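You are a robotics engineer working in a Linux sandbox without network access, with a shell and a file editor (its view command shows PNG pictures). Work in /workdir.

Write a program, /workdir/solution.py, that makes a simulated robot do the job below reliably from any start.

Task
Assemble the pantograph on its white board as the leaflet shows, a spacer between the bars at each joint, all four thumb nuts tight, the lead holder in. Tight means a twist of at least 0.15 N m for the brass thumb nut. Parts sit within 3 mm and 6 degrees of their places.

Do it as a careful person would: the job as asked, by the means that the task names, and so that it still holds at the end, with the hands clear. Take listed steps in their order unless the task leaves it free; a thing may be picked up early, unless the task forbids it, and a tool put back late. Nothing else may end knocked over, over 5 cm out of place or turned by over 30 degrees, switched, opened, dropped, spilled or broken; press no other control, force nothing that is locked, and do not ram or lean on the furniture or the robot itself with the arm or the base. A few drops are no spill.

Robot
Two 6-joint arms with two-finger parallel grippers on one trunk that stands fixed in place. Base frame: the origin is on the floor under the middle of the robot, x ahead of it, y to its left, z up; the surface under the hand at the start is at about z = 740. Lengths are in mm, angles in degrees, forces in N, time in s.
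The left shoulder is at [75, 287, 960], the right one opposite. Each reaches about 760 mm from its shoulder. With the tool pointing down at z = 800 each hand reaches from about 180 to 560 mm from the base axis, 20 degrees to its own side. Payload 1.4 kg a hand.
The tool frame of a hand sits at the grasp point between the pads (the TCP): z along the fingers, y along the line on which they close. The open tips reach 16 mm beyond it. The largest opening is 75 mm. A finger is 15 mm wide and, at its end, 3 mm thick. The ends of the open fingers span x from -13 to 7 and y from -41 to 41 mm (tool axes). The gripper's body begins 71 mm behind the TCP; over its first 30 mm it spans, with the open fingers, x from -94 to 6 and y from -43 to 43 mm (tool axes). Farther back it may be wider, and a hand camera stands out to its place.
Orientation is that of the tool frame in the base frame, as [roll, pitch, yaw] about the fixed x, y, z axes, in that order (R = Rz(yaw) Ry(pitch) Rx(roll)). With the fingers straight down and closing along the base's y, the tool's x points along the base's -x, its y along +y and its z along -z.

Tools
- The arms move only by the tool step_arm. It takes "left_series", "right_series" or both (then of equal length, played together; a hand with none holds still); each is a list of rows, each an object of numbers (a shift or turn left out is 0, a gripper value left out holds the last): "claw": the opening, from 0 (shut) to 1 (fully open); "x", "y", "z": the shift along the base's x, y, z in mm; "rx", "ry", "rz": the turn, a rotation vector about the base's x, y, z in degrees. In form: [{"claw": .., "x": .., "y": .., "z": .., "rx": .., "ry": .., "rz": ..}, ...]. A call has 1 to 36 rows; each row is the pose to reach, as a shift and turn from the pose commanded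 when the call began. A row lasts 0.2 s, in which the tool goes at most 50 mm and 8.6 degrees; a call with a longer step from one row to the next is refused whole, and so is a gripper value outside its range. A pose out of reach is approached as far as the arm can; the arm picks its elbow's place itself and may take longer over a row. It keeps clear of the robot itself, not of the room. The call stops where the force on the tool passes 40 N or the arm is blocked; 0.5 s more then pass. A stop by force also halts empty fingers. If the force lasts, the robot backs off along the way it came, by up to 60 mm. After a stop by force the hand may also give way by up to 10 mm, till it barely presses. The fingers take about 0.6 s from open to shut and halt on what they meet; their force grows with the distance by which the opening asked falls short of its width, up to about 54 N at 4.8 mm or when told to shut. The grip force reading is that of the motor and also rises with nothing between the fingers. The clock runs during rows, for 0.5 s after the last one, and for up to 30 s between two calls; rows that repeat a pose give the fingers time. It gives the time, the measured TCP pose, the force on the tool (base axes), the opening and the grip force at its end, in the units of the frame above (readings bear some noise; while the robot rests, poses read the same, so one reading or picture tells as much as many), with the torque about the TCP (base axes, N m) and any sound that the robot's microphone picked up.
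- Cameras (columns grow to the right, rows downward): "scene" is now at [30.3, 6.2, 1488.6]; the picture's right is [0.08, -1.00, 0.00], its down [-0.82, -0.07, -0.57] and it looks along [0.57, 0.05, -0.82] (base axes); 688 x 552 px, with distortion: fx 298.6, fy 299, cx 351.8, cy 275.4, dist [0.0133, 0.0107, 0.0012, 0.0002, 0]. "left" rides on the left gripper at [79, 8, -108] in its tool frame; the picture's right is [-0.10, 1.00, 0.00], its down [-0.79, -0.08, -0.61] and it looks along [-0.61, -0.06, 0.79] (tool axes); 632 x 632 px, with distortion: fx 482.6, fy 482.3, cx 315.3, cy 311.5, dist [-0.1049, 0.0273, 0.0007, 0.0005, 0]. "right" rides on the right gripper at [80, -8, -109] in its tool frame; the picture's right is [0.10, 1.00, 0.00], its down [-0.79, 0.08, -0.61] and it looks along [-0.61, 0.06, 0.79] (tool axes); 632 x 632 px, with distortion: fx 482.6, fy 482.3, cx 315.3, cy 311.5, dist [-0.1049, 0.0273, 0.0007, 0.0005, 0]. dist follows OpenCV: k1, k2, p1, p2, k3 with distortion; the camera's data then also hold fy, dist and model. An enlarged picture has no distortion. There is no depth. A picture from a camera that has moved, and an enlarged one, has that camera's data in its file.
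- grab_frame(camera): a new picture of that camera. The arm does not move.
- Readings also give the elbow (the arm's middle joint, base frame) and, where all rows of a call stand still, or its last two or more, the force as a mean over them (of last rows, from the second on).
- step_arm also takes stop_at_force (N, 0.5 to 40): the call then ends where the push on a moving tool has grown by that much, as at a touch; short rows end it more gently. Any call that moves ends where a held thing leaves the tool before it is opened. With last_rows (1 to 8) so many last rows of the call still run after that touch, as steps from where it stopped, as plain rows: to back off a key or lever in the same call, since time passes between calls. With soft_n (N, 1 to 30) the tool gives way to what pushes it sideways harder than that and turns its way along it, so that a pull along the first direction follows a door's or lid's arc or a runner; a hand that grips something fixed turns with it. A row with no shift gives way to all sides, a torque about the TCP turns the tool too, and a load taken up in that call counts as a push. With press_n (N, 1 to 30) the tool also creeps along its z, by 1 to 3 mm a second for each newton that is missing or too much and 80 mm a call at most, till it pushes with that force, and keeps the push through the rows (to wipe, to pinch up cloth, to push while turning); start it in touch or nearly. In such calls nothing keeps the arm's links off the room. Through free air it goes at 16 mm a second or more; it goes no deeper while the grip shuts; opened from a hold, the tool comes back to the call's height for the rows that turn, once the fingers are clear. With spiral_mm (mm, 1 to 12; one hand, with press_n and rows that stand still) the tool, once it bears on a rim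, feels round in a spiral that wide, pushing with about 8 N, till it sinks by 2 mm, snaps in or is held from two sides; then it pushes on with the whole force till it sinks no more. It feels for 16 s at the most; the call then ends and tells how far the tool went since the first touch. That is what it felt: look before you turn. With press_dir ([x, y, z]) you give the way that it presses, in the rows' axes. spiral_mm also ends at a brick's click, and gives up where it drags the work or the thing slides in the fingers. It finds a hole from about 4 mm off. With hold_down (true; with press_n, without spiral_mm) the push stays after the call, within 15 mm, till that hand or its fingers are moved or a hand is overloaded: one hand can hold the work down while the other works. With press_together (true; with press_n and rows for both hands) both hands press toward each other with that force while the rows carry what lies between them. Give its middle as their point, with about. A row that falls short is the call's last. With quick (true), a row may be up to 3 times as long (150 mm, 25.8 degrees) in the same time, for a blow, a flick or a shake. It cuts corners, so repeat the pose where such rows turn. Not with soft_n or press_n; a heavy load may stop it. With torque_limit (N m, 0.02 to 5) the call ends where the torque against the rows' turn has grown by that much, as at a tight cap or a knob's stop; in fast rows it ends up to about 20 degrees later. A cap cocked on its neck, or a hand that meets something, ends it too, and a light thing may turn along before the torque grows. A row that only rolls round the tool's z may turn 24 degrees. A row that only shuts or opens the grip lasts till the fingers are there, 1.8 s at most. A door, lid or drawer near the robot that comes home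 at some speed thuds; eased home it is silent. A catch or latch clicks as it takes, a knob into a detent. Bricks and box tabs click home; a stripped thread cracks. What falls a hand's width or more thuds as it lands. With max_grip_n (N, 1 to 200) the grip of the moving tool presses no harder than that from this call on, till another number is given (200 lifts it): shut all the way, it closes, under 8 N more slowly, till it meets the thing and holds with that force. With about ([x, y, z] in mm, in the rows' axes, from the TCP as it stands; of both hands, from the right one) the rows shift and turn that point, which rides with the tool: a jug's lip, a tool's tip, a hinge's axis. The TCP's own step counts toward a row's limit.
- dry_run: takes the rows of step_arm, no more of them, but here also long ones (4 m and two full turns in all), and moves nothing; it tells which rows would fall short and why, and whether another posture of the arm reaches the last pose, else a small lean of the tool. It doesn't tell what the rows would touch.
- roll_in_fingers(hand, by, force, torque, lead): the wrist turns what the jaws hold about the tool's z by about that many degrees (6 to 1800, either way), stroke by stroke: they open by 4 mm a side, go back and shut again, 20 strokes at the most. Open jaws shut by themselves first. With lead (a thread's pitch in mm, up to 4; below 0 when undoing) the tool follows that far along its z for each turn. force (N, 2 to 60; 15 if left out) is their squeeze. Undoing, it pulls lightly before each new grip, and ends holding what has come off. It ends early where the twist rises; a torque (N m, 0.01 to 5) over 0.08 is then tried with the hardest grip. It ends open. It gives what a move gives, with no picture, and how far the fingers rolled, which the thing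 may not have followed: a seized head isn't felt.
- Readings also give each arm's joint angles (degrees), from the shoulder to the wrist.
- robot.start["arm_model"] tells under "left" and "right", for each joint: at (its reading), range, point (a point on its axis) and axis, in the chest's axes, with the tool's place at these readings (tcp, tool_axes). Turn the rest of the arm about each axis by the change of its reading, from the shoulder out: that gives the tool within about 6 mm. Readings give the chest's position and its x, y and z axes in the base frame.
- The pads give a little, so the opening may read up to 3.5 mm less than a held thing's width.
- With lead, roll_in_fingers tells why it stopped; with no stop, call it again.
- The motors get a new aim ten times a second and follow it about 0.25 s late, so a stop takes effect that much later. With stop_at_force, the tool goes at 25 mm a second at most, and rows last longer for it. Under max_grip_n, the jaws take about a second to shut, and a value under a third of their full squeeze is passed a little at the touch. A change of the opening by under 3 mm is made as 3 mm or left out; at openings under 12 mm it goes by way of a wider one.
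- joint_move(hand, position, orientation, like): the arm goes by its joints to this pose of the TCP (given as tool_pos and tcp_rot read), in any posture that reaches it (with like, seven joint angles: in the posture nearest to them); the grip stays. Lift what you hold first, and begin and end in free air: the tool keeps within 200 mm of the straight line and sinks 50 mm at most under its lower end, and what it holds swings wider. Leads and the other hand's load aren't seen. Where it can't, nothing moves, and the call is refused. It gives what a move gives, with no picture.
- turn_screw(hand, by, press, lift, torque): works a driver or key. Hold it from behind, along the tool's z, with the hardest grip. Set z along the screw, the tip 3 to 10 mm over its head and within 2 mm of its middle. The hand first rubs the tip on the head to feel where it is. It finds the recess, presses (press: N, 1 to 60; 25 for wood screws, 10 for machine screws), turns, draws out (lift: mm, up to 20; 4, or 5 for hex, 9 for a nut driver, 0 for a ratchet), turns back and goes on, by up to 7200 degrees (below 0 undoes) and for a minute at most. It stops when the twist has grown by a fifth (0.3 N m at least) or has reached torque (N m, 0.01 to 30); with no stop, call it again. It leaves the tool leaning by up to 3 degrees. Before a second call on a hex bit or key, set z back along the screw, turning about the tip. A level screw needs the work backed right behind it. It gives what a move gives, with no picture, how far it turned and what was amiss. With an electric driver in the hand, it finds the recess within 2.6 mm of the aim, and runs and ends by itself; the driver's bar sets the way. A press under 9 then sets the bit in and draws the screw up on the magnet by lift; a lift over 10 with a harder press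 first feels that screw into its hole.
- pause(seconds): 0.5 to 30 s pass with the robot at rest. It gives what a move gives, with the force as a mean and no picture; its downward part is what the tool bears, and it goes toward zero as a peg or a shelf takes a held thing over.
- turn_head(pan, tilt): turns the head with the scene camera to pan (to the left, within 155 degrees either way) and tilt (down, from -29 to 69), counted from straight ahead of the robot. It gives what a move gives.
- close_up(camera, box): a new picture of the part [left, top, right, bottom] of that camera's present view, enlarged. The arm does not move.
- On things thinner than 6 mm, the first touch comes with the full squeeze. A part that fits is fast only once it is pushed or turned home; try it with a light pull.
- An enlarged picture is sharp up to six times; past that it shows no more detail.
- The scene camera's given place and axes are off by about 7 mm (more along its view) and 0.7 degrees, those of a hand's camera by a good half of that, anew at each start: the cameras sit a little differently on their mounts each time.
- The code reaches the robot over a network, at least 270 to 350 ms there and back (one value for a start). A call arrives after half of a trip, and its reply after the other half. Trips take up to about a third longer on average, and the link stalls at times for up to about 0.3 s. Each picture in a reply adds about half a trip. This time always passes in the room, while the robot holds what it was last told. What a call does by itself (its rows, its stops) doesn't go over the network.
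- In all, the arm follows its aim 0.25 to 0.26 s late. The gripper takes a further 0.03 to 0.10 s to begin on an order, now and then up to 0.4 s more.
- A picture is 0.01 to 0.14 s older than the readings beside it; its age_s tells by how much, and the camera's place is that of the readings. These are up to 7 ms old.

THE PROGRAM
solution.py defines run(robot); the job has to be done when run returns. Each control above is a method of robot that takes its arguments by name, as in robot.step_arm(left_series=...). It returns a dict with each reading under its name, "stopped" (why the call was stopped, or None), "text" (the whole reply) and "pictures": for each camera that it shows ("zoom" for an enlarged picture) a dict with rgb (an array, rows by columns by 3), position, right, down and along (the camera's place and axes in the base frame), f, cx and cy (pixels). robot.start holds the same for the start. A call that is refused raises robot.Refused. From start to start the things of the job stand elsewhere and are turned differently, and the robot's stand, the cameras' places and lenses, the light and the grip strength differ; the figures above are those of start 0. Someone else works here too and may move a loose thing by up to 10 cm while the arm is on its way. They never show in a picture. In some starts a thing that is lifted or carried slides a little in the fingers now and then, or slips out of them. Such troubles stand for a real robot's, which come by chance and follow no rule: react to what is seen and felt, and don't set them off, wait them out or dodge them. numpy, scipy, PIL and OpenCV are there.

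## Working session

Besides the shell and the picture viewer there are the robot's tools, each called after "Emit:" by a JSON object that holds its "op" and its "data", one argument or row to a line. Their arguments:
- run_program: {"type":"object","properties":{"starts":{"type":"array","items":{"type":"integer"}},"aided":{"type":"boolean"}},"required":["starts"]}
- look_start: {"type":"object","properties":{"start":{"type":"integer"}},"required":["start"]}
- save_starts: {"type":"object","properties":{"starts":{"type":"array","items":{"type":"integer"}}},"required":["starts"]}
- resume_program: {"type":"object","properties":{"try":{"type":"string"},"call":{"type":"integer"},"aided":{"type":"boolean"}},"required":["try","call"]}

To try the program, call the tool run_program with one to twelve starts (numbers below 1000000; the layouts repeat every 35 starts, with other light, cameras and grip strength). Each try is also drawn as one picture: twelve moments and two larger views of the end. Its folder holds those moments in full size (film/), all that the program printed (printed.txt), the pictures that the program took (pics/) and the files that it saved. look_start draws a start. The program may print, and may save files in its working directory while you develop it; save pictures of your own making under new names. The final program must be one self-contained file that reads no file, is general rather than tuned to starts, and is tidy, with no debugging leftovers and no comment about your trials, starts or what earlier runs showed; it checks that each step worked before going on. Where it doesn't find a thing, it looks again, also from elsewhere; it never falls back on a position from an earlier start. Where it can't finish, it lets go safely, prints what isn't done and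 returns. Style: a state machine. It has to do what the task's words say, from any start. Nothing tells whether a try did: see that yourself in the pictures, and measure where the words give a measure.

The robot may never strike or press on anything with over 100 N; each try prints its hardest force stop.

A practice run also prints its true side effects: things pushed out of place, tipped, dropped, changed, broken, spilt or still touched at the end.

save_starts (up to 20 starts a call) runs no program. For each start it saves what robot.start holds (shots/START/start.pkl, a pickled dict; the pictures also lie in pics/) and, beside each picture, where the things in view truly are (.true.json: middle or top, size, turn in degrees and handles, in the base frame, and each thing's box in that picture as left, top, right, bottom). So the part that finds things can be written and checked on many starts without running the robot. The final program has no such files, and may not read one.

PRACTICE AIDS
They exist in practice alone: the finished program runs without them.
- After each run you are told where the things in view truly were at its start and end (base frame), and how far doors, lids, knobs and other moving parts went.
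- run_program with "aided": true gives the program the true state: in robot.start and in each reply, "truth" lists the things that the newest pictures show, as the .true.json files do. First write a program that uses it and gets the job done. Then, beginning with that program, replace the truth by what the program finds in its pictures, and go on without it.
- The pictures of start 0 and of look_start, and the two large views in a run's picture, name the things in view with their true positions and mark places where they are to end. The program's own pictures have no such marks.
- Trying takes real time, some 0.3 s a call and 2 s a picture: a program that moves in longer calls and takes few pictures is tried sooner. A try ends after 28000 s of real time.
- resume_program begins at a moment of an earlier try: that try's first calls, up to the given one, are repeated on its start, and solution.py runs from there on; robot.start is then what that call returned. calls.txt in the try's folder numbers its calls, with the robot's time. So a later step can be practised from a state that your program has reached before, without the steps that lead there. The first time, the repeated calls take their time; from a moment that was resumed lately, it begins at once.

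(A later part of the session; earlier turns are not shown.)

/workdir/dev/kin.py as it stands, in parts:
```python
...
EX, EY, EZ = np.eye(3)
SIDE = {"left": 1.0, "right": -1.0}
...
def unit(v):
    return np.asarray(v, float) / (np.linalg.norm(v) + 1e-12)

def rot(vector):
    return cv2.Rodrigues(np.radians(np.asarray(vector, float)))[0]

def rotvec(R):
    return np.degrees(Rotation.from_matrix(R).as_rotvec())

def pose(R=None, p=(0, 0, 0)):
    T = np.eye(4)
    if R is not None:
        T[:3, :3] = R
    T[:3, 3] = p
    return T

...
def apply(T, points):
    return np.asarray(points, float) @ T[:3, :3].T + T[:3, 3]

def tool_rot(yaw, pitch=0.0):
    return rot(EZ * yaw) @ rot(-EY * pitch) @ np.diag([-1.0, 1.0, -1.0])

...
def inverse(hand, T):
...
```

Emit:
{"op": "run_program", "data": {
  "starts": [10]
}}

```text
start 10: the program ran to its end; ended at 58 s after 57 calls; force stops 0; side effects: none; picture: runs/005_start10/film.png
truly, at the start (base frame, mm): pantograph board middle [430.0, 3.0, 763.0], turned -88.0 degrees; long brown bar middle [453.0, 275.0, 764.0], turned 0.0 degrees; short pale bar middle [453.0, 335.0, 764.0], turned 0.0 degrees; long blue bar middle [453.0, 393.0, 764.0], turned 0.0 degrees; short pale bar middle [453.0, 217.0, 764.0], turned 0.0 degrees; black pivot middle [258.0, -418.0, 750.0], turned 86.0 degrees; white spacer middle [428.0, -225.0, 759.0], turned -90.0 degrees; black pivot middle [579.0, -288.0, 772.0], turned -165.0 degrees; white spacer middle [428.0, -280.0, 759.0], turned -90.0 degrees; black pivot middle [544.0, -192.0, 772.0], turned 56.0 degrees; white spacer middle [428.0, -335.0, 759.0], turned -90.0 degrees; red tracer pivot middle [549.0, -239.0, 772.0], turned -66.0 degrees;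 white spacer middle [428.0, -390.0, 759.0], turned -90.0 degrees; green pencil socket middle [486.0, -380.0, 769.0], turned 113.0 degrees; orange lead holder middle [570.0, -335.0, 803.0], turned -90.0 degrees; brass thumb nut middle [348.0, -225.0, 755.0], turned -90.0 degrees
truly, at the end (base frame, mm): pantograph board middle [430.0, 3.0, 763.0], turned -88.0 degrees; long brown bar middle [453.0, 275.0, 764.0], turned 0.0 degrees; short pale bar middle [453.0, 335.0, 764.0], turned 0.0 degrees; long blue bar middle [453.0, 393.0, 764.0], turned 0.0 degrees; short pale bar middle [453.0, 217.0, 764.0], turned 0.0 degrees; white spacer middle [428.0, -225.0, 759.0], turned -90.0 degrees; black pivot middle [544.0, -192.0, 772.0], turned 56.0 degrees; red tracer pivot middle [549.0, -239.0, 772.0], turned -66.0 degrees; brass thumb nut middle [348.0, -225.0, 755.0], turned -90.0 degrees; brass thumb nut middle [348.0, -280.0, 755.0], turned -90.0 degrees; pivot board middle [453.0, -315.0, 765.0], turned -90.0 degrees; bar board middle [453.0, 305.0, 750.0], turned -90.0 degrees; pantograph leaflet middle [742.0, -33.0, 873.0], turned -93.0 degrees
 F [-0.1, 0.5, 0.1] gap 75.0 None [] t 32.8 1.5
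right cmd [440. -40. 833.] err [-0.1  0.9 -0.3] [0.09 0.05 0.12] dq [ 0.05  0.12 -0.25  0.1  -0.14  0.02] F [-0.7, -0.7, -0.8] gap 75.0 None [] t 33.8 0.6
right cmd [440. -40. 834.] err [-0.3  0.8 -0.5] [0.04 0.14 0.02] dq [ 0.05  0.09 -0.13  0.02 -0.14  0.02] F [0.0, -0.2, -0.7] gap 75.0 None [] t 34.9 0.6
right cmd [440. -40. 835.] err [ 0.   0.7 -0.4] [0.09 0.05 0.02] dq [ 0.05  0.05 -0.01 -0.07 -0.14  0.02] F [0.7, 0.7, 0.1] gap 75.0 None [] t 36.0 0.6
right cmd [440. -40. 836.] err [-0.2  1.1 -0.4] [0.09 0.05 0.12] dq [ 0.05  0.11 -0.18  0.05 -0.14  0.02] F [-1.0, -1.2, -1.2] gap 75.0 None [] t 37.1 0.6
right cmd [440. -40. 835.] err [-0.8  0.2 -0.7] [0.04 0.14 0.02] dq [ 0.05  0.05  0.09  0.03 -0.14  0.02] F [1.1, 1.4, 0.1] gap 75.0 None [] t 38.1 1.2
right cmd [440. -40. 834.] err [-0.2  1.   0.1] [0.09 0.05 0.12] dq [ 0.05  0.09 -0.13  0.02 -0.14  0.02] F [0.1, -0.4, 1.5] gap 75.0 None [] t 39.2 0.5
right cmd [440. -40. 833.] err [-0.6  0.5  0.5] [0.04 0.14 0.02] dq [ 0.05 -0.08 -0.05  0.1  -0.14  0.02] F [-0.2, 0.4, 0.3] gap 75.0 None [] t 40.3 0.6
right cmd [440. -40. 832.] err [-0.5  0.5  0.4] [0.09 0.05 0.12] dq [ 0.05 -0.04 -0.08  0.09 -0.14  0.02] F [2.6, 0.7, 0.0] gap 75.0 None [] t 41.3 0.6
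right cmd [440. -40. 831.] err [-0.2  0.5  1. ] [0.09 0.05 0.02] dq [-0.05  0.   -0.2   0.27 -0.14  0.02] F [2.5, 2.3, -0.9] gap 75.0 None [] t 42.5 0.6
right cmd [440. -40. 830.] err [-1.6  0.2 -0.2] [-0.01  0.22  0.12] dq [ 0.15 -0.06  0.08  0.15 -0.14  0.02] F [-2.7, -1.2, 0.7] gap 75.0 None [] t 43.7 1.3
right cmd [440. -40. 830.] err [-0.7  0.5  0.6] [0.04 0.14 0.02] dq [ 0.05  0.04 -0.22  0.25 -0.14  0.02] F [-1.4, -1.0, -0.4] gap 45.0 None [] t 44.9 0.7
right cmd [440. -40. 830.] err [-0.3  0.3  0.2] [0.04 0.14 0.02] dq [-0.05  0.04 -0.22  0.15 -0.14  0.02] F [-1.7, -1.0, 0.3] gap 30.0 None [] t 47.2 0.7
right cmd [440. -40. 830.] err [-0.5 -0.1 -0.2] [0.04 0.14 0.02] dq [-0.05  0.04 -0.02  0.05 -0.14  0.02] F [0.7, 1.5, -0.1] gap 19.9 None [] t 49.5 0.7
right cmd [440. -40. 830.] err [-0.7  0.1 -0.2] [0.04 0.14 0.02] dq [ 0.05  0.04 -0.02  0.05 -0.14  0.02] F [-0.3, 0.7, 0.5] gap 8.0 None [] t 51.7 0.7
right cmd [440. -40. 830.] err [-0.3  0.2  0.1] [0.04 0.14 0.02] dq [ 0.05  0.14 -0.22  0.15 -0.14  0.02] F [1.0, 0.4, 0.4] gap 0.0 None [] t 54.0 1.1
right cmd [440. -40. 830.] err [-0.4  0.2  0. ] [0.04 0.14 0.02] dq [ 0.05  0.14 -0.12  0.15 -0.14  0.02] F [0.7, 0.1, 0.3] gap 0.0 None [] t 57.2 1.1
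```

```bash
cd /workdir; head -60 runs/005_start10/printed.txt | cut -c1-220; ls runs/005_start10/pics | grep png
```

```text
right cmd [ 420. -100.  900.] err [1.5 0.3 0. ] [ 0.17 -0.47 -0.5 ] dq [-0.08 -0.17  0.2  -0.53  0.    0.42] F [-3.4, -1.3, -1.0] gap 75.0 None [] t 2.4 1.4
time_s: 2.4
left_tool_pos: [296.7, 400.8, 967.1]
left_tcp_rot: [179.4, -0.2, -179.8]
left_wrist_force: [-0.2, 0.4, 0.8]
left_ft_torque: [0.0, -0.01, 0.01]
left_finger_gap: 75.0
left_grip_force: 0.0
left_joint angles: [-19.4, 5.8, 0.0, 101.4, 72.8, 90.6, -19.2]
left_elbow: [104.3, 315.0, 1222.9]
right_tool_pos: [421.5, -99.7, 900.0]
right_tcp_rot: [-180.0, 0.5, -160.5]
right_wrist_force: [-3.4, -1.3, -1.0]
right_ft_torque: [0.02, -0.01, -0.03]
right_finger_gap: 75.0
right_grip_force: 0.1
right_joint angles: [28.1, 43.8, 0.0, 62.2, 73.5, 90.0, 8.6]
right_elbow: [239.1, -204.0, 1151.0]
right joints allow a turn about the tool's z of: [110.0, -130.0]
chest position: [-0.0, 0.0, 960.0]
chest axes: [[1.0, 0.0, 0.0], [0.0, 1.0, 0.0], [0.0, 0.0, 1.0]]
head pan, tilt: [5.1, 68.8]
right cmd [440. -40. 830.] err [0.2 1.  1.5] [ 0.17  0.1  -0.07] dq [-0.05  0.14 -0.52  0.45 -0.24  0.02] F [4.0, 2.1, -0.6] gap 75.0 None [] t 4.7 1.0
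right cmd [441. -40. 830.] err [-0.3  0.5  0.9] [0.09 0.05 0.02] dq [ 0.02 -0.07  0.06  0.08 -0.13 -0.02] F [-2.1, -1.2, -0.2] gap 75.0 None [] t 6.2 0.9
right cmd [442. -40. 830.] err [0.6 1.  0.4] [ 0.19 -0.12  0.02] dq [-0.01  0.11 -0.25  0.01 -0.11  0.05] F [-2.4, -2.3, 0.3] gap 75.0 None [] t 7.3 0.6
right cmd [443. -40. 830.] err [-0.2  0.7  0.4] [ 0.19 -0.12 -0.08] dq [ 0.06 -0.1   0.14 -0.16 -0.1   0.12] F [-1.2, -1.2, 0.2] gap 75.0 None [] t 8.4 0.6
right cmd [444. -40. 830.] err [-0.2  0.7 -0.2] [ 0.14 -0.04  0.02] dq [ 0.02 -0.12  0.23 -0.23 -0.09  0.08] F [-2.6, -2.0, 0.7] gap 75.0 None [] t 9.4 0.6
right cmd [445. -40. 830.] err [0.2 1.4 0.5] [ 0.19 -0.12  0.02] dq [ 0.09 -0.03 -0.08 -0.11 -0.08  0.15] F [-2.4, -2.2, -0.4] gap 75.0 None [] t 10.5 0.6
right cmd [446. -40. 830.] err [0.4 1.6 1. ] [ 0.19 -0.12  0.02] dq [ 0.16  0.05 -0.28  0.01 -0.07  0.11] F [-2.0, -1.1, 0.2] gap 75.0 None [] t 11.5 1.1
right cmd [445. -40. 830.] err [0.4 1.3 0.1] [0.09 0.05 0.02] dq [ 0.09  0.17 -0.38  0.19 -0.08  0.05] F [0.8, 0.6, 0.6] gap 75.0 None [] t 12.5 0.6
right cmd [444. -40. 830.] err [-0.8  0.3 -1. ] [-0.01  0.22  0.12] dq [ 0.02  0.18 -0.07  0.07 -0.09 -0.02] F [3.9, 1.9, 0.7] gap 75.0 None [] t 13.6 0.6
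right cmd [443. -40. 830.] err [-1.   0.2 -1.5] [-0.01  0.22  0.12] dq [ 0.06  0.2  -0.06  0.14 -0.1  -0.08] F [2.0, 1.6, -0.2] gap 75.0 None [] t 14.6 0.6
right cmd [442. -40. 830.] err [-0.9 -0.4 -0.1] [-0.01  0.22  0.12] dq [-0.01 -0.09  0.15  0.11 -0.11 -0.15] F [4.5, 3.0, -0.5] gap 75.0 None [] t 15.7 0.6
right cmd [441. -40. 830.] err [-0.4 -0.1 -0.7] [-0.02  0.22  0.22] dq [ 0.02  0.23 -0.24  0.18 -0.13 -0.22] F [0.2, 0.1, 0.9] gap 75.0 None [] t 16.7 1.2
right cmd [440. -40. 830.] err [-0.8 -0.2 -1.4] [-0.07  0.31  0.22] dq [ 0.05  0.14  0.08  0.05 -0.14 -0.18] F [2.8, 1.0, -0.8] gap 75.0 None [] t 17.8 0.6
right cmd [440. -39. 830.] err [-0.9 -0.7 -1.1] [-0.02  0.22  0.32] dq [-0.05 -0.01  0.24 -0.06 -0.15 -0.28] F [-0.6, -0.6, 0.0] gap 75.0 None [] t 18.8 0.6
right cmd [440. -38. 830.] err [-0.1 -0.6 -0.1] [0.09 0.05 0.32] dq [-0.05 -0.15  0.21 -0.18 -0.17 -0.38] F [-1.8, -1.0, 0.1] gap 75.0 None [] t 19.9 0.5
right cmd [440. -37. 830.] err [0.1 0.9 0.8] [ 0.19 -0.12  0.32] dq [ 0.05 -0.1  -0.03 -0.1  -0.19 -0.28] F [-2.0, -2.1, -0.9] gap 75.0 None [] t 21.1 0.7
right cmd [440. -36. 830.] err [0.1 0.  0.8] [ 0.19 -0.12  0.32] dq [-0.04 -0.25  0.24 -0.22 -0.21 -0.37] F [-2.5, -2.0, 0.4] gap 75.0 None [] t 22.2 1.1
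right cmd [440. -35. 830.] err [0.5 0.1 0.4] [ 0.14 -0.04  0.32] dq [-0.04 -0.09  0.11 -0.15 -0.22 -0.37] F [-2.7, -2.2, -0.2] gap 75.0 None [] t 23.2 0.6
right cmd [440. -34. 830.] err [-0.4  0.3  0.9] [0.22 0.01 0.33] dq [ 0.06 -0.24  0.28 -0.17 -0.24 -0.27] F [-1.7, -1.1, 0.0] gap 75.0 None [] t 24.3 0.6
right cmd [440. -35. 830.] err [-0.1  0.9  0.7] [0.22 0.01 0.33] dq [ 0.06 -0.09  0.01 -0.05 -0.22 -0.17] F [0.4, -0.5, 0.4] gap 75.0 None [] t 25.4 0.5
right cmd [440. -36. 830.] err [0.2 0.6 0.6] [0.17 0.1  0.13] dq [ 0.06  0.05 -0.16  0.08 -0.21 -0.07] F [1.6, 0.4, -0.1] gap 75.0 None [] t 26.4 0.6
right cmd [440. -37. 830.] err [-0.7  0.4  0. ] [0.04 0.14 0.12] dq [ 0.05  0.   -0.03  0.1  -0.19 -0.08] F [4.4, 2.9, -1.3] gap 75.0 None [] t 27.5 1.2
right cmd [440. -38. 830.] err [-0.7  0.9 -0.4] [-0.01  0.22  0.12] dq [ 0.05  0.15 -0.19  0.22 -0.17  0.02] F [2.7, 1.4, -0.2] gap 75.0 None [] t 28.5 0.6
right cmd [440. -39. 830.] err [-1.8  0.1 -1.2] [-0.06  0.31  0.02] dq [ 0.05 -0.01  0.34 -0.06 -0.15  0.02] F [2.5, 2.1, 0.0] gap 75.0 None [] t 29.6 0.6
right cmd [440. -40. 830.] err [-2.1  0.6 -1.2] [-0.06  0.31  0.02] dq [ 0.15  0.04  0.28  0.05 -0.14  0.12] F [1.3, 0.9, -0.4] gap 75.0 None [] t 30.6 0.6
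right cmd [440. -40. 831.] err [-0.9  0.6 -0.4] [0.04 0.14 0.02] dq [ 0.05  0.    0.    0.07 -0.14  0.02] F [-0.9, -1.0, -1.6] gap 75.0 None [] t 31.7 0.6
right cmd [440. -40. 832.] err [-0.8  0.5 -1.5] [0.04 0.14 0.02] dq [ 0.05  0.16  0.12 -0.11 -0.14  0.02] F [-0.1, 0.5, 0.1] gap 75.0 None [] t 32.8 1.5
right cmd [440. -40. 833.] err [-0.1  0.9 -0.3] [0.09 0.05 0.12] dq [ 0.05  0.12 -0.25  0.1  -0.14  0.02] F [-0.7, -0.7, -0.8] gap 75.0 None [] t 33.8 0.6
right cmd [440. -40. 834.] err [-0.3  0.8 -0.5] [0.04 0.14 0.02] dq [ 0.05  0.09 -0.13  0.02 -0.14  0.02] F [0.0, -0.2, -0.7] gap 75.0 None [] t 34.9 0.6
right cmd [440. -40. 835.] err [ 0.   0.7 -0.4] [0.09 0.05 0.02] dq [ 0.05  0.05 -0.01 -0.07 -0.14  0.02] F [0.7, 0.7, 0.1] gap 75.0 None [] t 36.0 0.6
right cmd [440. -40. 836.] err [-0.2  1.1 -0.4] [0.09 0.05 0.12] dq [ 0.05  0.11 -0.18  0.05 -0.14  0.02] F [-1.0, -1.2, -1.2] gap 75.0 None [] t 37.1 0.6
right cmd [440. -40. 835.] err [-0.8  0.2 -0.7] [0.04 0.14 0.02] dq [ 0.05  0.05  0.09  0.03 -0.14  0.02] F [1.1, 1.4, 0.1] gap 75.0 None [] t 38.1 1.2
right cmd [440. -40. 834.] err [-0.2  1.   0.1] [0.09 0.05 0.12] dq [ 0.05  0.09 -0.13  0.02 -0.14  0.02] F [0.1, -0.4, 1.5] gap 75.0 None [] t 39.2 0.5
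right cmd [440. -40. 833.] err [-0.6  0.5  0.5] [0.04 0.14 0.02] dq [ 0.05 -0.08 -0.05  0.1  -0.14  0.02] F [-0.2, 0.4, 0.3] gap 75.0 None [] t 40.3 0.6
right cmd [440. -40. 832.] err [-0.5  0.5  0.4] [0.09 0.05 0.12] dq [ 0.05 -0.04 -0.08  0.09 -0.14  0.02] F [2.6, 0.7, 0.0] gap 75.0 None [] t 41.3 0.6
right cmd [440. -40. 831.] err [-0.2  0.5  1. ] [0.09 0.05 0.02] dq [-0.05  0.   -0.2   0.27 -0.14  0.02] F [2.5, 2.3, -0.9] gap 75.0 None [] t 42.5 0.6
right cmd [440. -40. 830.] err [-1.6  0.2 -0.2] [-0.01  0.22  0.12] dq [ 0.15 -0.06  0.08  0.15 -0.14  0.02] F [-2.7, -1.2, 0.7] gap 75.0 None [] t 43.7 1.3
right cmd [440. -40. 830.] err [-0.7  0.5  0.6] [0.04 0.14 0.02] dq [ 0.05  0.04 -0.22  0.25 -0.14  0.02] F [-1.4, -1.0, -0.4] gap 45.0 None [] t 44.9 0.7
000_left.png
000_right.png
000_scene.png
002_right.png
004_right.png
050_right.png
051_zoom.png
053_right.png
055_zoom.png
057_right.png
058_zoom.png
060_right.png
061_zoom.png
064_right.png
065_zoom.png
067_zoom.png
```

```bash
cd /workdir; cat > dev/mont.py <<'E'
import sys
from PIL import Image
def mont(files,cols,out='/tmp/m.png',scale=1.0):
    ims=[Image.open(f).convert('RGB') if isinstance(f,str) else Image.fromarray(f) for f in files]
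    ims=[m.resize((int(m.width*scale),int(m.height*scale)),Image.LANCZOS) for m in ims]
    w=max(m.width for m in ims);h=max(m.height for m in ims)
    W=Image.new('RGB',(w*cols,h*((len(ims)+cols-1)//cols)))
    for i,m in enumerate(ims): W.paste(m,(w*(i%cols),h*(i//cols)))
    W.save(out)
if __name__=='__main__':
    import glob
    d=sys.argv[1]; cols=int(sys.argv[2]); sc=float(sys.argv[3])
    mont([glob.glob(f'{d}/pics/{int(n):03d}_*.png')[0] for n in sys.argv[4:]],cols,scale=sc)
E
python3 dev/mont.py runs/005_start10 3 0.8 2 4 57 58 65 67
```

```text
(no output)
```

View /tmp/m.png

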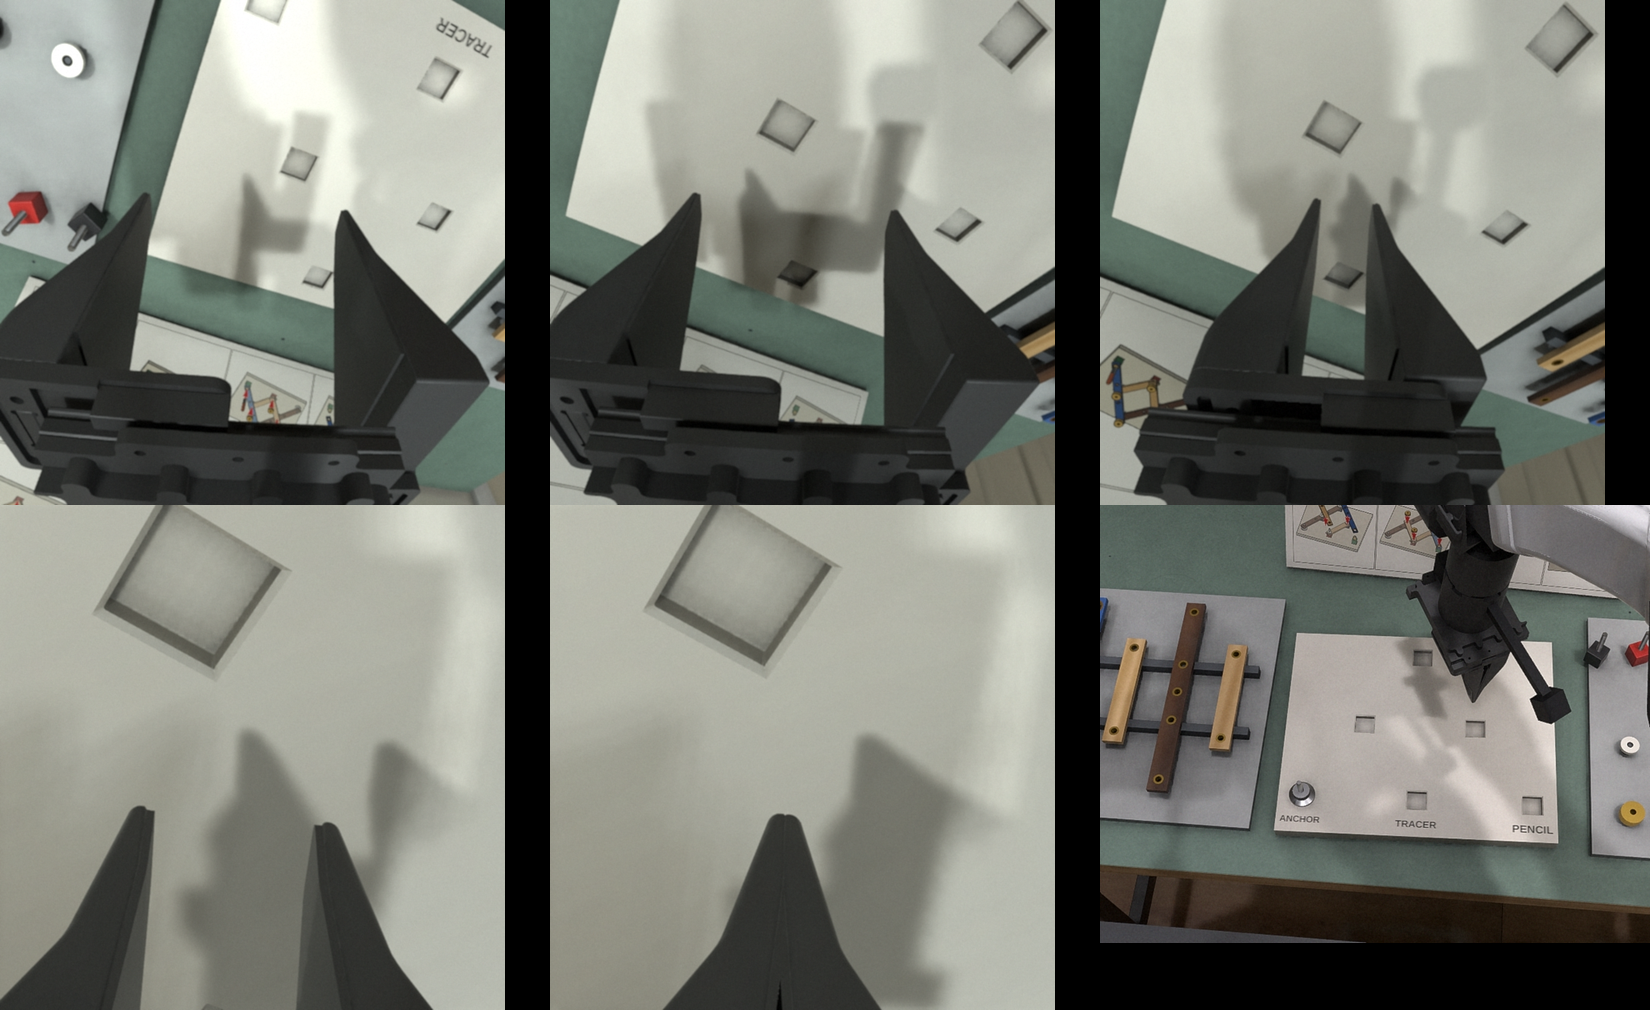

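```bash
cd /workdir/dev && cat > exp.py <<'E'
import time,pickle
def rd(r,h):
    return pose(Rotation.from_euler('xyz',r[h+'_tcp_rot'],degrees=True).as_matrix(),r[h+'_tool_pos'])
class X:
    def __init__(s,robot):
        s.robot=robot; s.r=robot.start; s.cmd={h:rd(robot.start,h) for h in SIDE}; s.log=[]; s.pic={}
    def go(s,h,T,claw=None,speed=30,hold=0,n=None,quiet=False,**kw):
        cmd=s.cmd
        d=T[:3,3]-cmd[h][:3,3]; w=rotvec(T[:3,:3]@cmd[h][:3,:3].T)
        n=n or max(1,int(np.ceil(max(np.linalg.norm(d)/speed,np.linalg.norm(w)/6))))
        rows=[]
        for k in list(range(1,n+1))+[n]*hold:
            row=dict(zip(('x','y','z','rx','ry','rz'),map(float,np.r_[d,w]*k/n)))
            if claw is not None: row['claw']=claw
            rows.append(row)
        t=time.time()
        r=s.robot.step_arm(**{h+'_series':rows},**kw)
        cmd[h]=T
        M=rd(r,h)
        q=np.delete(r[h+'_joint angles'],2)
        if not quiet: print(h,'cmd',T[:3,3].round(1),'err',(M[:3,3]-T[:3,3]).round(1),rotvec(M[:3,:3]@T[:3,:3].T).round(1),'q',q,'F',r[h+'_wrist_force'],'gap',r[h+'_finger_gap'],r[h+'_grip_force'],r['stopped'],'t',r['time_s'])
        s.r=r
        return r
    def keep(s,r,c,tag):
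        p=r['pictures'][c]
        s.log.append(dict(tag=tag,pic=p,r={k:v for k,v in s.r.items() if k not in('pictures','text')},truth=r.get('truth')))
        return p
    def grab(s,c,tag=''):
        s.pic[c]=s.keep(s.robot.grab_frame(camera=c),c,(c,tag)); return s.pic[c]
    def zoom(s,c,P,size,tag=''):
        p=s.pic[c]; d=np.array(P,float)-p['position']; z=d@p['along']
        u,v=p['cx']+p['f']*(d@p['right'])/z, p['cy']+p['f']*(d@p['down'])/z
        h=max(size/2*p['f']/z,40); H,W=p['rgb'].shape[:2]
        u=np.clip(u,h,W-h);v=np.clip(v,h*H/W,H-h*H/W)
        return s.keep(s.robot.close_up(camera=c,box=[int(u-h),int(v-h*H/W),int(u+h),int(v+h*H/W)]),'zoom',(c,tag))
    def save(s):
        pickle.dump(s.log,open('log.pkl','wb'))
E
cat kin.py exp.py > ../solution.py; cat >> ../solution.py <<'E'
def run(robot):
    x=X(robot)
    x.r=robot.turn_head(pan=0,tilt=45)
    P=np.array([400,0,1150.])
    z=unit([0.35,0.87,0.35]); y=unit([0.707,0,-0.707])
    cands=[pose(np.c_[np.cross(k*y,z),k*y,z],P) for k in (1,-1)]
    print([inverse('right',T) for T in cands])
    T=min(cands,key=lambda T:abs(inverse('right',T)[0][5]))
    x.go('right',pose(tool_rot(0,0),[330,-250,1050]))
    x.go('right',pose(tool_rot(20,60),[400,-150,1150]))
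    q=inverse('right',T)[0]
    x.go('right',T)
    x.grab('scene');x.zoom('scene',apply(T,[0,0,-70]),330,'side');x.zoom('scene',apply(T,[-10,0,-20]),130,'side')
    x.go('right',T,claw=0,hold=3)
    x.zoom('scene',apply(T,[-10,0,-20]),130,'side shut')
    T=T@pose(rot(EZ*90*np.sign(-q[5])))
    x.go('right',T)
    x.zoom('scene',apply(T,[0,0,-70]),330,'front');x.zoom('scene',apply(T,[-10,0,-20]),130,'front')
    x.go('right',T,claw=1,hold=3)
    x.zoom('scene',apply(T,[0,0,-70]),330,'front');x.zoom('scene',apply(T,[-10,0,-20]),130,'front')
    x.go('right',pose(tool_rot(20,60),[400,-150,1150]))
    x.go('right',pose(tool_rot(0,0),[330,-250,950]))
    for P,yaw,pitch,items in [([470,-215,830],0,25,[[544,-192,772],[549,-239,772]]),([430,-380,825],0,30,[[486,-380,770]]),([540,-335,880],0,40,[[570,-335,800]]),([400,-280,810],0,30,[[428,-280,757]]),([335,-280,800],0,25,[[348,-280,755]]),([335,-280,830],0,-10,[[348,-280,755]]),([420,-10,810],30,0,[[430,-58,752]]),([330,90,830],55,25,[[343,124,765]])]:
        T=pose(tool_rot(yaw,pitch),P)
        x.go('right',pose(x.cmd['right'][:3,:3],[*x.cmd['right'][:2,3],900]))
        x.go('right',pose(T[:3,:3],[*P[:2],900]))
        x.go('right',T)
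        x.grab('right')
        for it in items: x.zoom('right',it,130 if it[2]==800 else 70)
    x.save()
E
```

```text
(no output)
```

Emit:
{"op": "run_program", "data": {
  "starts": [10]
}}

```text
start 10: the program ran to its end; ended at 77 s after 58 calls; force stops 0; side effects: none; picture: runs/006_start10/film.png
truly, at the start (base frame, mm): pantograph board middle [430.0, 3.0, 763.0], turned -88.0 degrees; long brown bar middle [453.0, 275.0, 764.0], turned 0.0 degrees; short pale bar middle [453.0, 335.0, 764.0], turned 0.0 degrees; long blue bar middle [453.0, 393.0, 764.0], turned 0.0 degrees; short pale bar middle [453.0, 217.0, 764.0], turned 0.0 degrees; black pivot middle [258.0, -418.0, 750.0], turned 86.0 degrees; white spacer middle [428.0, -225.0, 759.0], turned -90.0 degrees; black pivot middle [579.0, -288.0, 772.0], turned -165.0 degrees; white spacer middle [428.0, -280.0, 759.0], turned -90.0 degrees; black pivot middle [544.0, -192.0, 772.0], turned 56.0 degrees; white spacer middle [428.0, -335.0, 759.0], turned -90.0 degrees; red tracer pivot middle [549.0, -239.0, 772.0], turned -66.0 degrees; white spacer middle [428.0, -390.0, 759.0], turned -90.0 degrees; green pencil socket middle [486.0, -380.0, 769.0], turned 113.0 degrees; orange lead holder middle [570.0, -335.0, 803.0], turned -90.0 degrees; brass thumb nut middle [348.0, -225.0, 755.0], turned -90.0 degrees
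truly, at the end (base frame, mm): pantograph board middle [430.0, 3.0, 763.0], turned -88.0 degrees; long brown bar middle [453.0, 275.0, 764.0], turned 0.0 degrees; short pale bar middle [453.0, 335.0, 764.0], turned 0.0 degrees; long blue bar middle [453.0, 393.0, 764.0], turned 0.0 degrees; short pale bar middle [453.0, 217.0, 764.0], turned 0.0 degrees; black pivot middle [258.0, -418.0, 750.0], turned 86.0 degrees; black pivot middle [544.0, -192.0, 772.0], turned 56.0 degrees; green pencil socket middle [486.0, -380.0, 769.0], turned 113.0 degrees; orange lead holder middle [570.0, -335.0, 803.0], turned -90.0 degrees; bar board middle [453.0, 305.0, 750.0], turned -90.0 degrees; pivot board middle [453.0, -315.0, 765.0], turned -90.0 degrees; pantograph leaflet middle [742.0, -33.0, 873.0], turned -93.0 degrees
5  -4.2] F [-3.1, 0.7, -0.6] gap 75.0 0.0 None t 44.0
right cmd [ 540. -335.  880.] err [ -8.4  -0.6 -15. ] [ 0.  -0.1  0.4] q [ -5.1  24.9 107.8   7.3  86.4  -4.3] F [1.4, -0.3, 1.0] gap 75.0 0.2 None t 45.0
right cmd [ 540. -335.  900.] err [ -8.5  -1.3 -16.5] [0.  0.  0.3] q [ -5.2  23.2 105.6  11.3  86.5  -4.3] F [-1.2, 0.2, -1.2] gap 75.0 0.1 None t 47.2
right cmd [ 400. -280.  900.] err [ -8.7  -2.3 -18.1] [ 0.3 -0.4  0.1] q [  3.4   0.5 129.8  19.3  91.5   3. ] F [2.8, -0.4, -0.9] gap 75.0 0.1 None t 49.3
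right cmd [ 400. -280.  810.] err [ -6.8  -1.5 -16.8] [ 0.3 -0.5  0.1] q [  3.5  14.7 138.9  -4.   91.6   3.1] F [0.1, -0.4, 1.5] gap 75.0 0.1 None t 50.7
right cmd [ 400. -280.  900.] err [ -8.8  -2.  -18.1] [ 0.3 -0.2  0.1] q [  3.4   0.6 129.6  19.6  91.5   3.1] F [0.5, -0.2, -2.1] gap 75.0 0.0 None t 53.3
right cmd [ 335. -280.  900.] err [ -6.8  -2.2 -17.8] [-0.1 -0.5  0.3] q [  4.4  -9.8 137.4  27.   91.9   3.7] F [2.2, -1.0, -0.3] gap 75.0 0.1 None t 54.7
right cmd [ 335. -280.  800.] err [ -8.6  -1.2 -16.6] [ 0.  -0.6  0.2] q [  4.6   7.2 150.1  -2.8  91.9   3.9] F [-0.2, -0.1, 1.3] gap 75.0 0.1 None t 56.4
right cmd [ 335. -280.  900.] err [ -8.8  -1.9 -18.7] [-0.1 -0.3  0.2] q [  4.4 -10.1 137.9  27.   91.9   3.8] F [0.6, -0.5, -1.3] gap 75.0 0.1 None t 59.0
right cmd [ 335. -280.  900.] err [ -8.5  -1.9 -17.5] [ 0.2 -0.3 -0.1] q [  3.   21.4 104.1  64.1  89.3   3. ] F [-2.6, -0.6, -0.3] gap 75.0 0.0 None t 61.1
right cmd [ 335. -280.  830.] err [ -8.4  -2.  -18. ] [ 0.1 -0.3 -0.2] q [  2.9  29.  111.1  49.6  89.4   3.1] F [-2.2, 1.2, -0.2] gap 75.0 0.1 None t 62.6
right cmd [ 335. -280.  900.] err [ -7.4  -2.5 -18.1] [ 0.1 -0.2 -0.2] q [  2.9  21.8 103.8  64.2  89.4   3. ] F [0.3, -0.2, -1.8] gap 75.0 0.0 None t 65.2
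right cmd [420. -10. 900.] err [-10.1  -1.  -20.6] [ 0.1 -0.2 -0.1] q [38.7 58.6 40.1 81.1 90.1  8.8] F [-3.4, -2.6, -1.2] gap 75.0 0.0 None t 68.1
right cmd [420. -10. 810.] err [ -9.6  -1.7 -14.6] [ 0.1 -0.3 -0.1] q [38.6 60.4 55.8 63.5 90.   8.7] F [-0.3, -1.3, 1.2] gap 75.0 0.0 None t 69.6
right cmd [420. -10. 900.] err [ -8.6  -3.7 -18.1] [ 0.3 -0.3 -0.2] q [38.4 58.1 40.5 81.1 90.   8.5] F [-5.2, -4.1, -1.2] gap 75.0 0.1 None t 72.1
right cmd [330.  90. 900.] err [ -8.1  -2.9 -17.9] [ 0.   0.2 -0.1] q [55.9 32.6 85.8 36.7 90.3  1. ] F [2.5, 3.4, 0.4] gap 75.0 0.0 None t 74.2
right cmd [330.  90. 830.] err [ -8.6  -1.6 -16.3] [ 0.2 -0.  -0.1] q [56.1 38.1 93.6 23.1 90.4  1.1] F [-0.5, 0.1, 1.5] gap 75.0 0.1 None t 75.6
```

```bash
cd /workdir; head -22 runs/006_start10/printed.txt | cut -c1-250; ls runs/006_start10 runs/006_start10/pics | grep -v json | tr '\n' ' '; python3 dev/mont.py runs/006_start10 3 0.8 6 7 9 11 12 15
```

```text
[(array([  34.81794976,   11.07869405,  139.66768596,  -84.80143856,
         59.07494288, -118.0761049 ]), 281.26791478851055), (array([ 23.40441573,   8.49832841, 128.05119825, -74.2448638 ,
        48.79403087,  68.07865711]), 236.0024874020985)]
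right cmd [ 330. -250. 1050.] err [ -8.7  -1.5 -18.8] [ 0.3 -0.3  0.2] q [ 8.9  8.8 83.3 87.5 89.8  8.7] F [-1.9, -0.9, -0.7] gap 75.0 0.1 None t 3.0
right cmd [ 400. -150. 1150.] err [ -9.3  -2.7 -19.3] [ 0.   0.  -0.2] q [ 26.1 -18.3 103.9  34.5  95.5   3.2] F [0.6, -0.5, -0.2] gap 75.0 0.1 None t 6.1
right cmd [ 400.    0. 1150.] err [ -7.3  -1.7 -17.9] [ 0.  -0.4 -0.2] q [ 23.7   9.5 131.9 -79.1  49.1  67.6] F [0.6, -0.7, -1.4] gap 75.0 0.0 None t 9.7
right cmd [ 400.    0. 1150.] err [ -7.1  -1.8 -17.9] [ 0.1 -0.1 -0.2] q [ 23.7   9.6 131.9 -79.1  49.2  67.9] F [-0.2, 0.1, -1.5] gap 0.0 43.0 None t 13.3
right cmd [ 400.    0. 1150.] err [ -8.1  -1.4 -17.8] [-0.1  0.2  0.3] q [ 32.2  -0.7 140.7 -74.6  56.5 -26.7] F [1.3, 0.5, 0.5] gap 0.0 43.1 None t 17.6
right cmd [ 400.    0. 1150.] err [ -7.5  -2.3 -17.6] [-0.1 -0.   0.3] q [ 32.1  -0.6 140.6 -74.8  56.3 -26.6] F [-0.9, -0.5, 0.1] gap 75.0 0.0 None t 20.6
right cmd [ 400. -150. 1150.] err [ -8.9  -1.1 -17.3] [-0.1 -0.4  0.5] q [ 26.3 -18.2 103.6  34.5  95.2   2.7] F [-1.3, -0.2, -1.9] gap 75.0 0.0 None t 25.4
right cmd [ 330. -250.  950.] err [ -8.8  -1.8 -18.1] [-0.1 -0.4  0.1] q [  9.1   8.7 106.1  64.8  90.1   8.9] F [-0.1, 0.1, 1.2] gap 75.0 0.0 None t 28.5
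right cmd [ 330. -250.  900.] err [ -8.2  -1.3 -17.2] [-0.1 -0.4  0.1] q [  9.2  11.9 114.   53.7  90.1   9. ] F [0.4, 0.6, 0.6] gap 75.0 0.1 None t 29.8
right cmd [ 470. -215.  900.] err [ -9.2  -2.1 -17.6] [0.  0.  0.3] q [ 12.6  20.5 103.7  31.3  95.2  11.1] F [2.8, 1.0, 0.4] gap 75.0 0.0 None t 31.6
right cmd [ 470. -215.  830.] err [ -8.1  -2.8 -15.8] [ 0.1 -0.3  0.1] q [ 12.5  27.4 111.1  16.7  95.2  11.2] F [0.3, 0.2, 0.6] gap 75.0 0.0 None t 33.2
right cmd [ 470. -215.  900.] err [-10.2  -2.1 -18.6] [ 0.  -0.1  0.3] q [ 12.6  20.4 104.1  31.   95.2  11.2] F [0.3, 0.4, -1.6] gap 75.0 0.1 None t 36.4
right cmd [ 430. -380.  900.] err [ -8.8  -2.  -16.6] [-0.3 -0.   0.1] q [-14.5   9.2 119.6  22.   83.  -12.8] F [1.5, -0.1, -0.5] gap 75.0 0.0 None t 38.4
right cmd [ 430. -380.  825.] err [ -8.6  -3.7 -17.7] [-0.  -0.2  0. ] q [-14.8  18.9 127.8   3.9  82.6 -12.9] F [-0.5, 0.5, 0.9] gap 75.0 0.0 None t 39.9
right cmd [ 430. -380.  900.] err [-10.8  -3.  -17.9] [ 0.1 -0.   0. ] q [-14.8   9.  120.2  21.7  82.6 -12.8] F [0.1, 0.2, -0.9] gap 75.0 0.1 None t 42.3
right cmd [ 540. -335.  900.] err [ -7.2  -0.9 -16.2] [0.  0.  0.4] q [ -5.2  23.4 105.3  11.5  86.5  -4.2] F [-3.1, 0.7, -0.6] gap 75.0 0.0 None t 44.0
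right cmd [ 540. -335.  880.] err [ -8.4  -0.6 -15. ] [ 0.  -0.1  0.4] q [ -5.1  24.9 107.8   7.3  86.4  -4.3] F [1.4, -0.3, 1.0] gap 75.0 0.2 None t 45.0
right cmd [ 540. -335.  900.] err [ -8.5  -1.3 -16.5] [0.  0.  0.3] q [ -5.2  23.2 105.6  11.3  86.5  -4.3] F [-1.2, 0.2, -1.2] gap 75.0 0.1 None t 47.2
right cmd [ 400. -280.  900.] err [ -8.7  -2.3 -18.1] [ 0.3 -0.4  0.1] q [  3.4   0.5 129.8  19.3  91.5   3. ] F [2.8, -0.4, -0.9] gap 75.0 0.1 None t 49.3
runs/006_start10: calls.txt film film.png log.pkl pics printed.txt solution.py  runs/006_start10/pics: 000_left.png 000_right.png 000_scene.png 006_scene.png 007_zoom.png 008_zoom.png 010_zoom.png 013_zoom.png 014_zoom.png 016_zoom.png 017_zoom.png 025_right.png 026_zoom.png 027_zoom.png 032_right.png 033_zoom.png 038_right.png 039_zoom.png 044_right.png 045_zoom.png 050_right.png 051_zoom.png 056_right.png 057_zoom.png 062_right.png 063_zoom.png 068_right.png 069_zoom.png Traceback (most recent call last):
  File "/workdir/dev/mont.py", line 13, in <module>
    mont([glob.glob(f'{d}/pics/{int(n):03d}_*.png')[0] for n in sys.argv[4:]],cols,scale=sc)
          ~~~~~~~~~~~~~~~~~~~~~~~~~~~~~~~~~~~~~~~~~^^^
IndexError: list index out of range
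```

View /tmp/m.png

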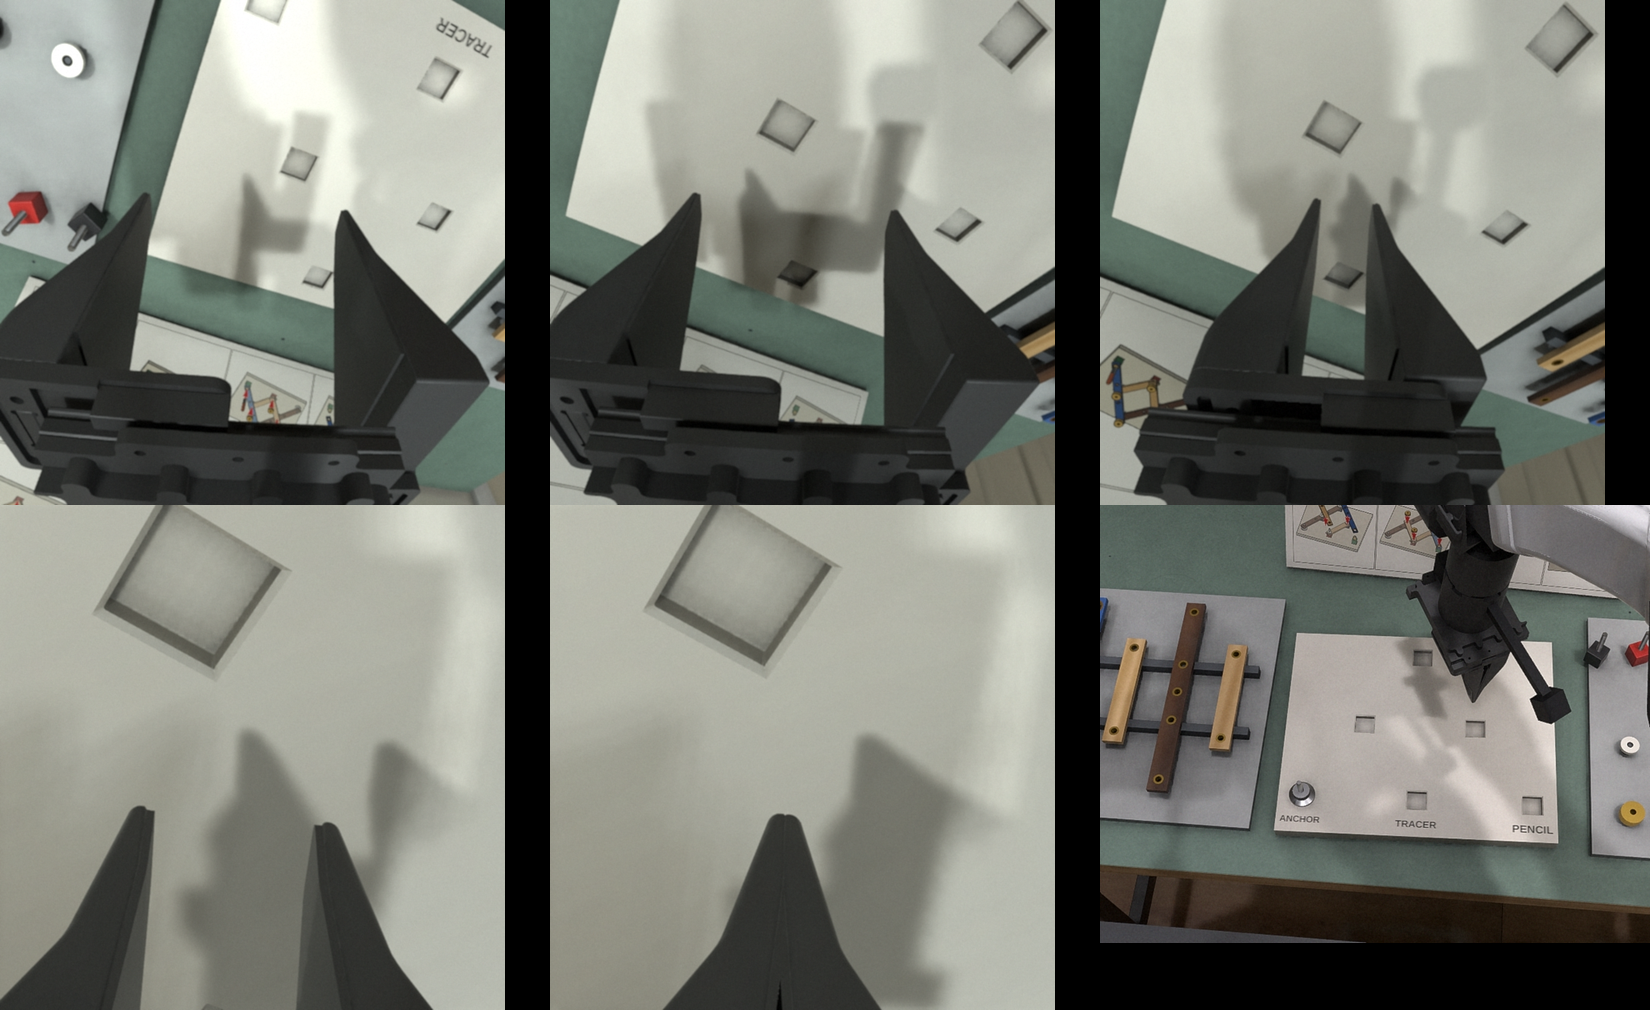

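```bash
cd /workdir; python3 dev/mont.py runs/006_start10 3 0.8 7 8 10 13 14 17; cp /tmp/m.png /tmp/m2.png;  python3 dev/mont.py runs/006_start10 3 0.75 26 33 39 45 51 57 63 69 68
```

```text
(no output)
```

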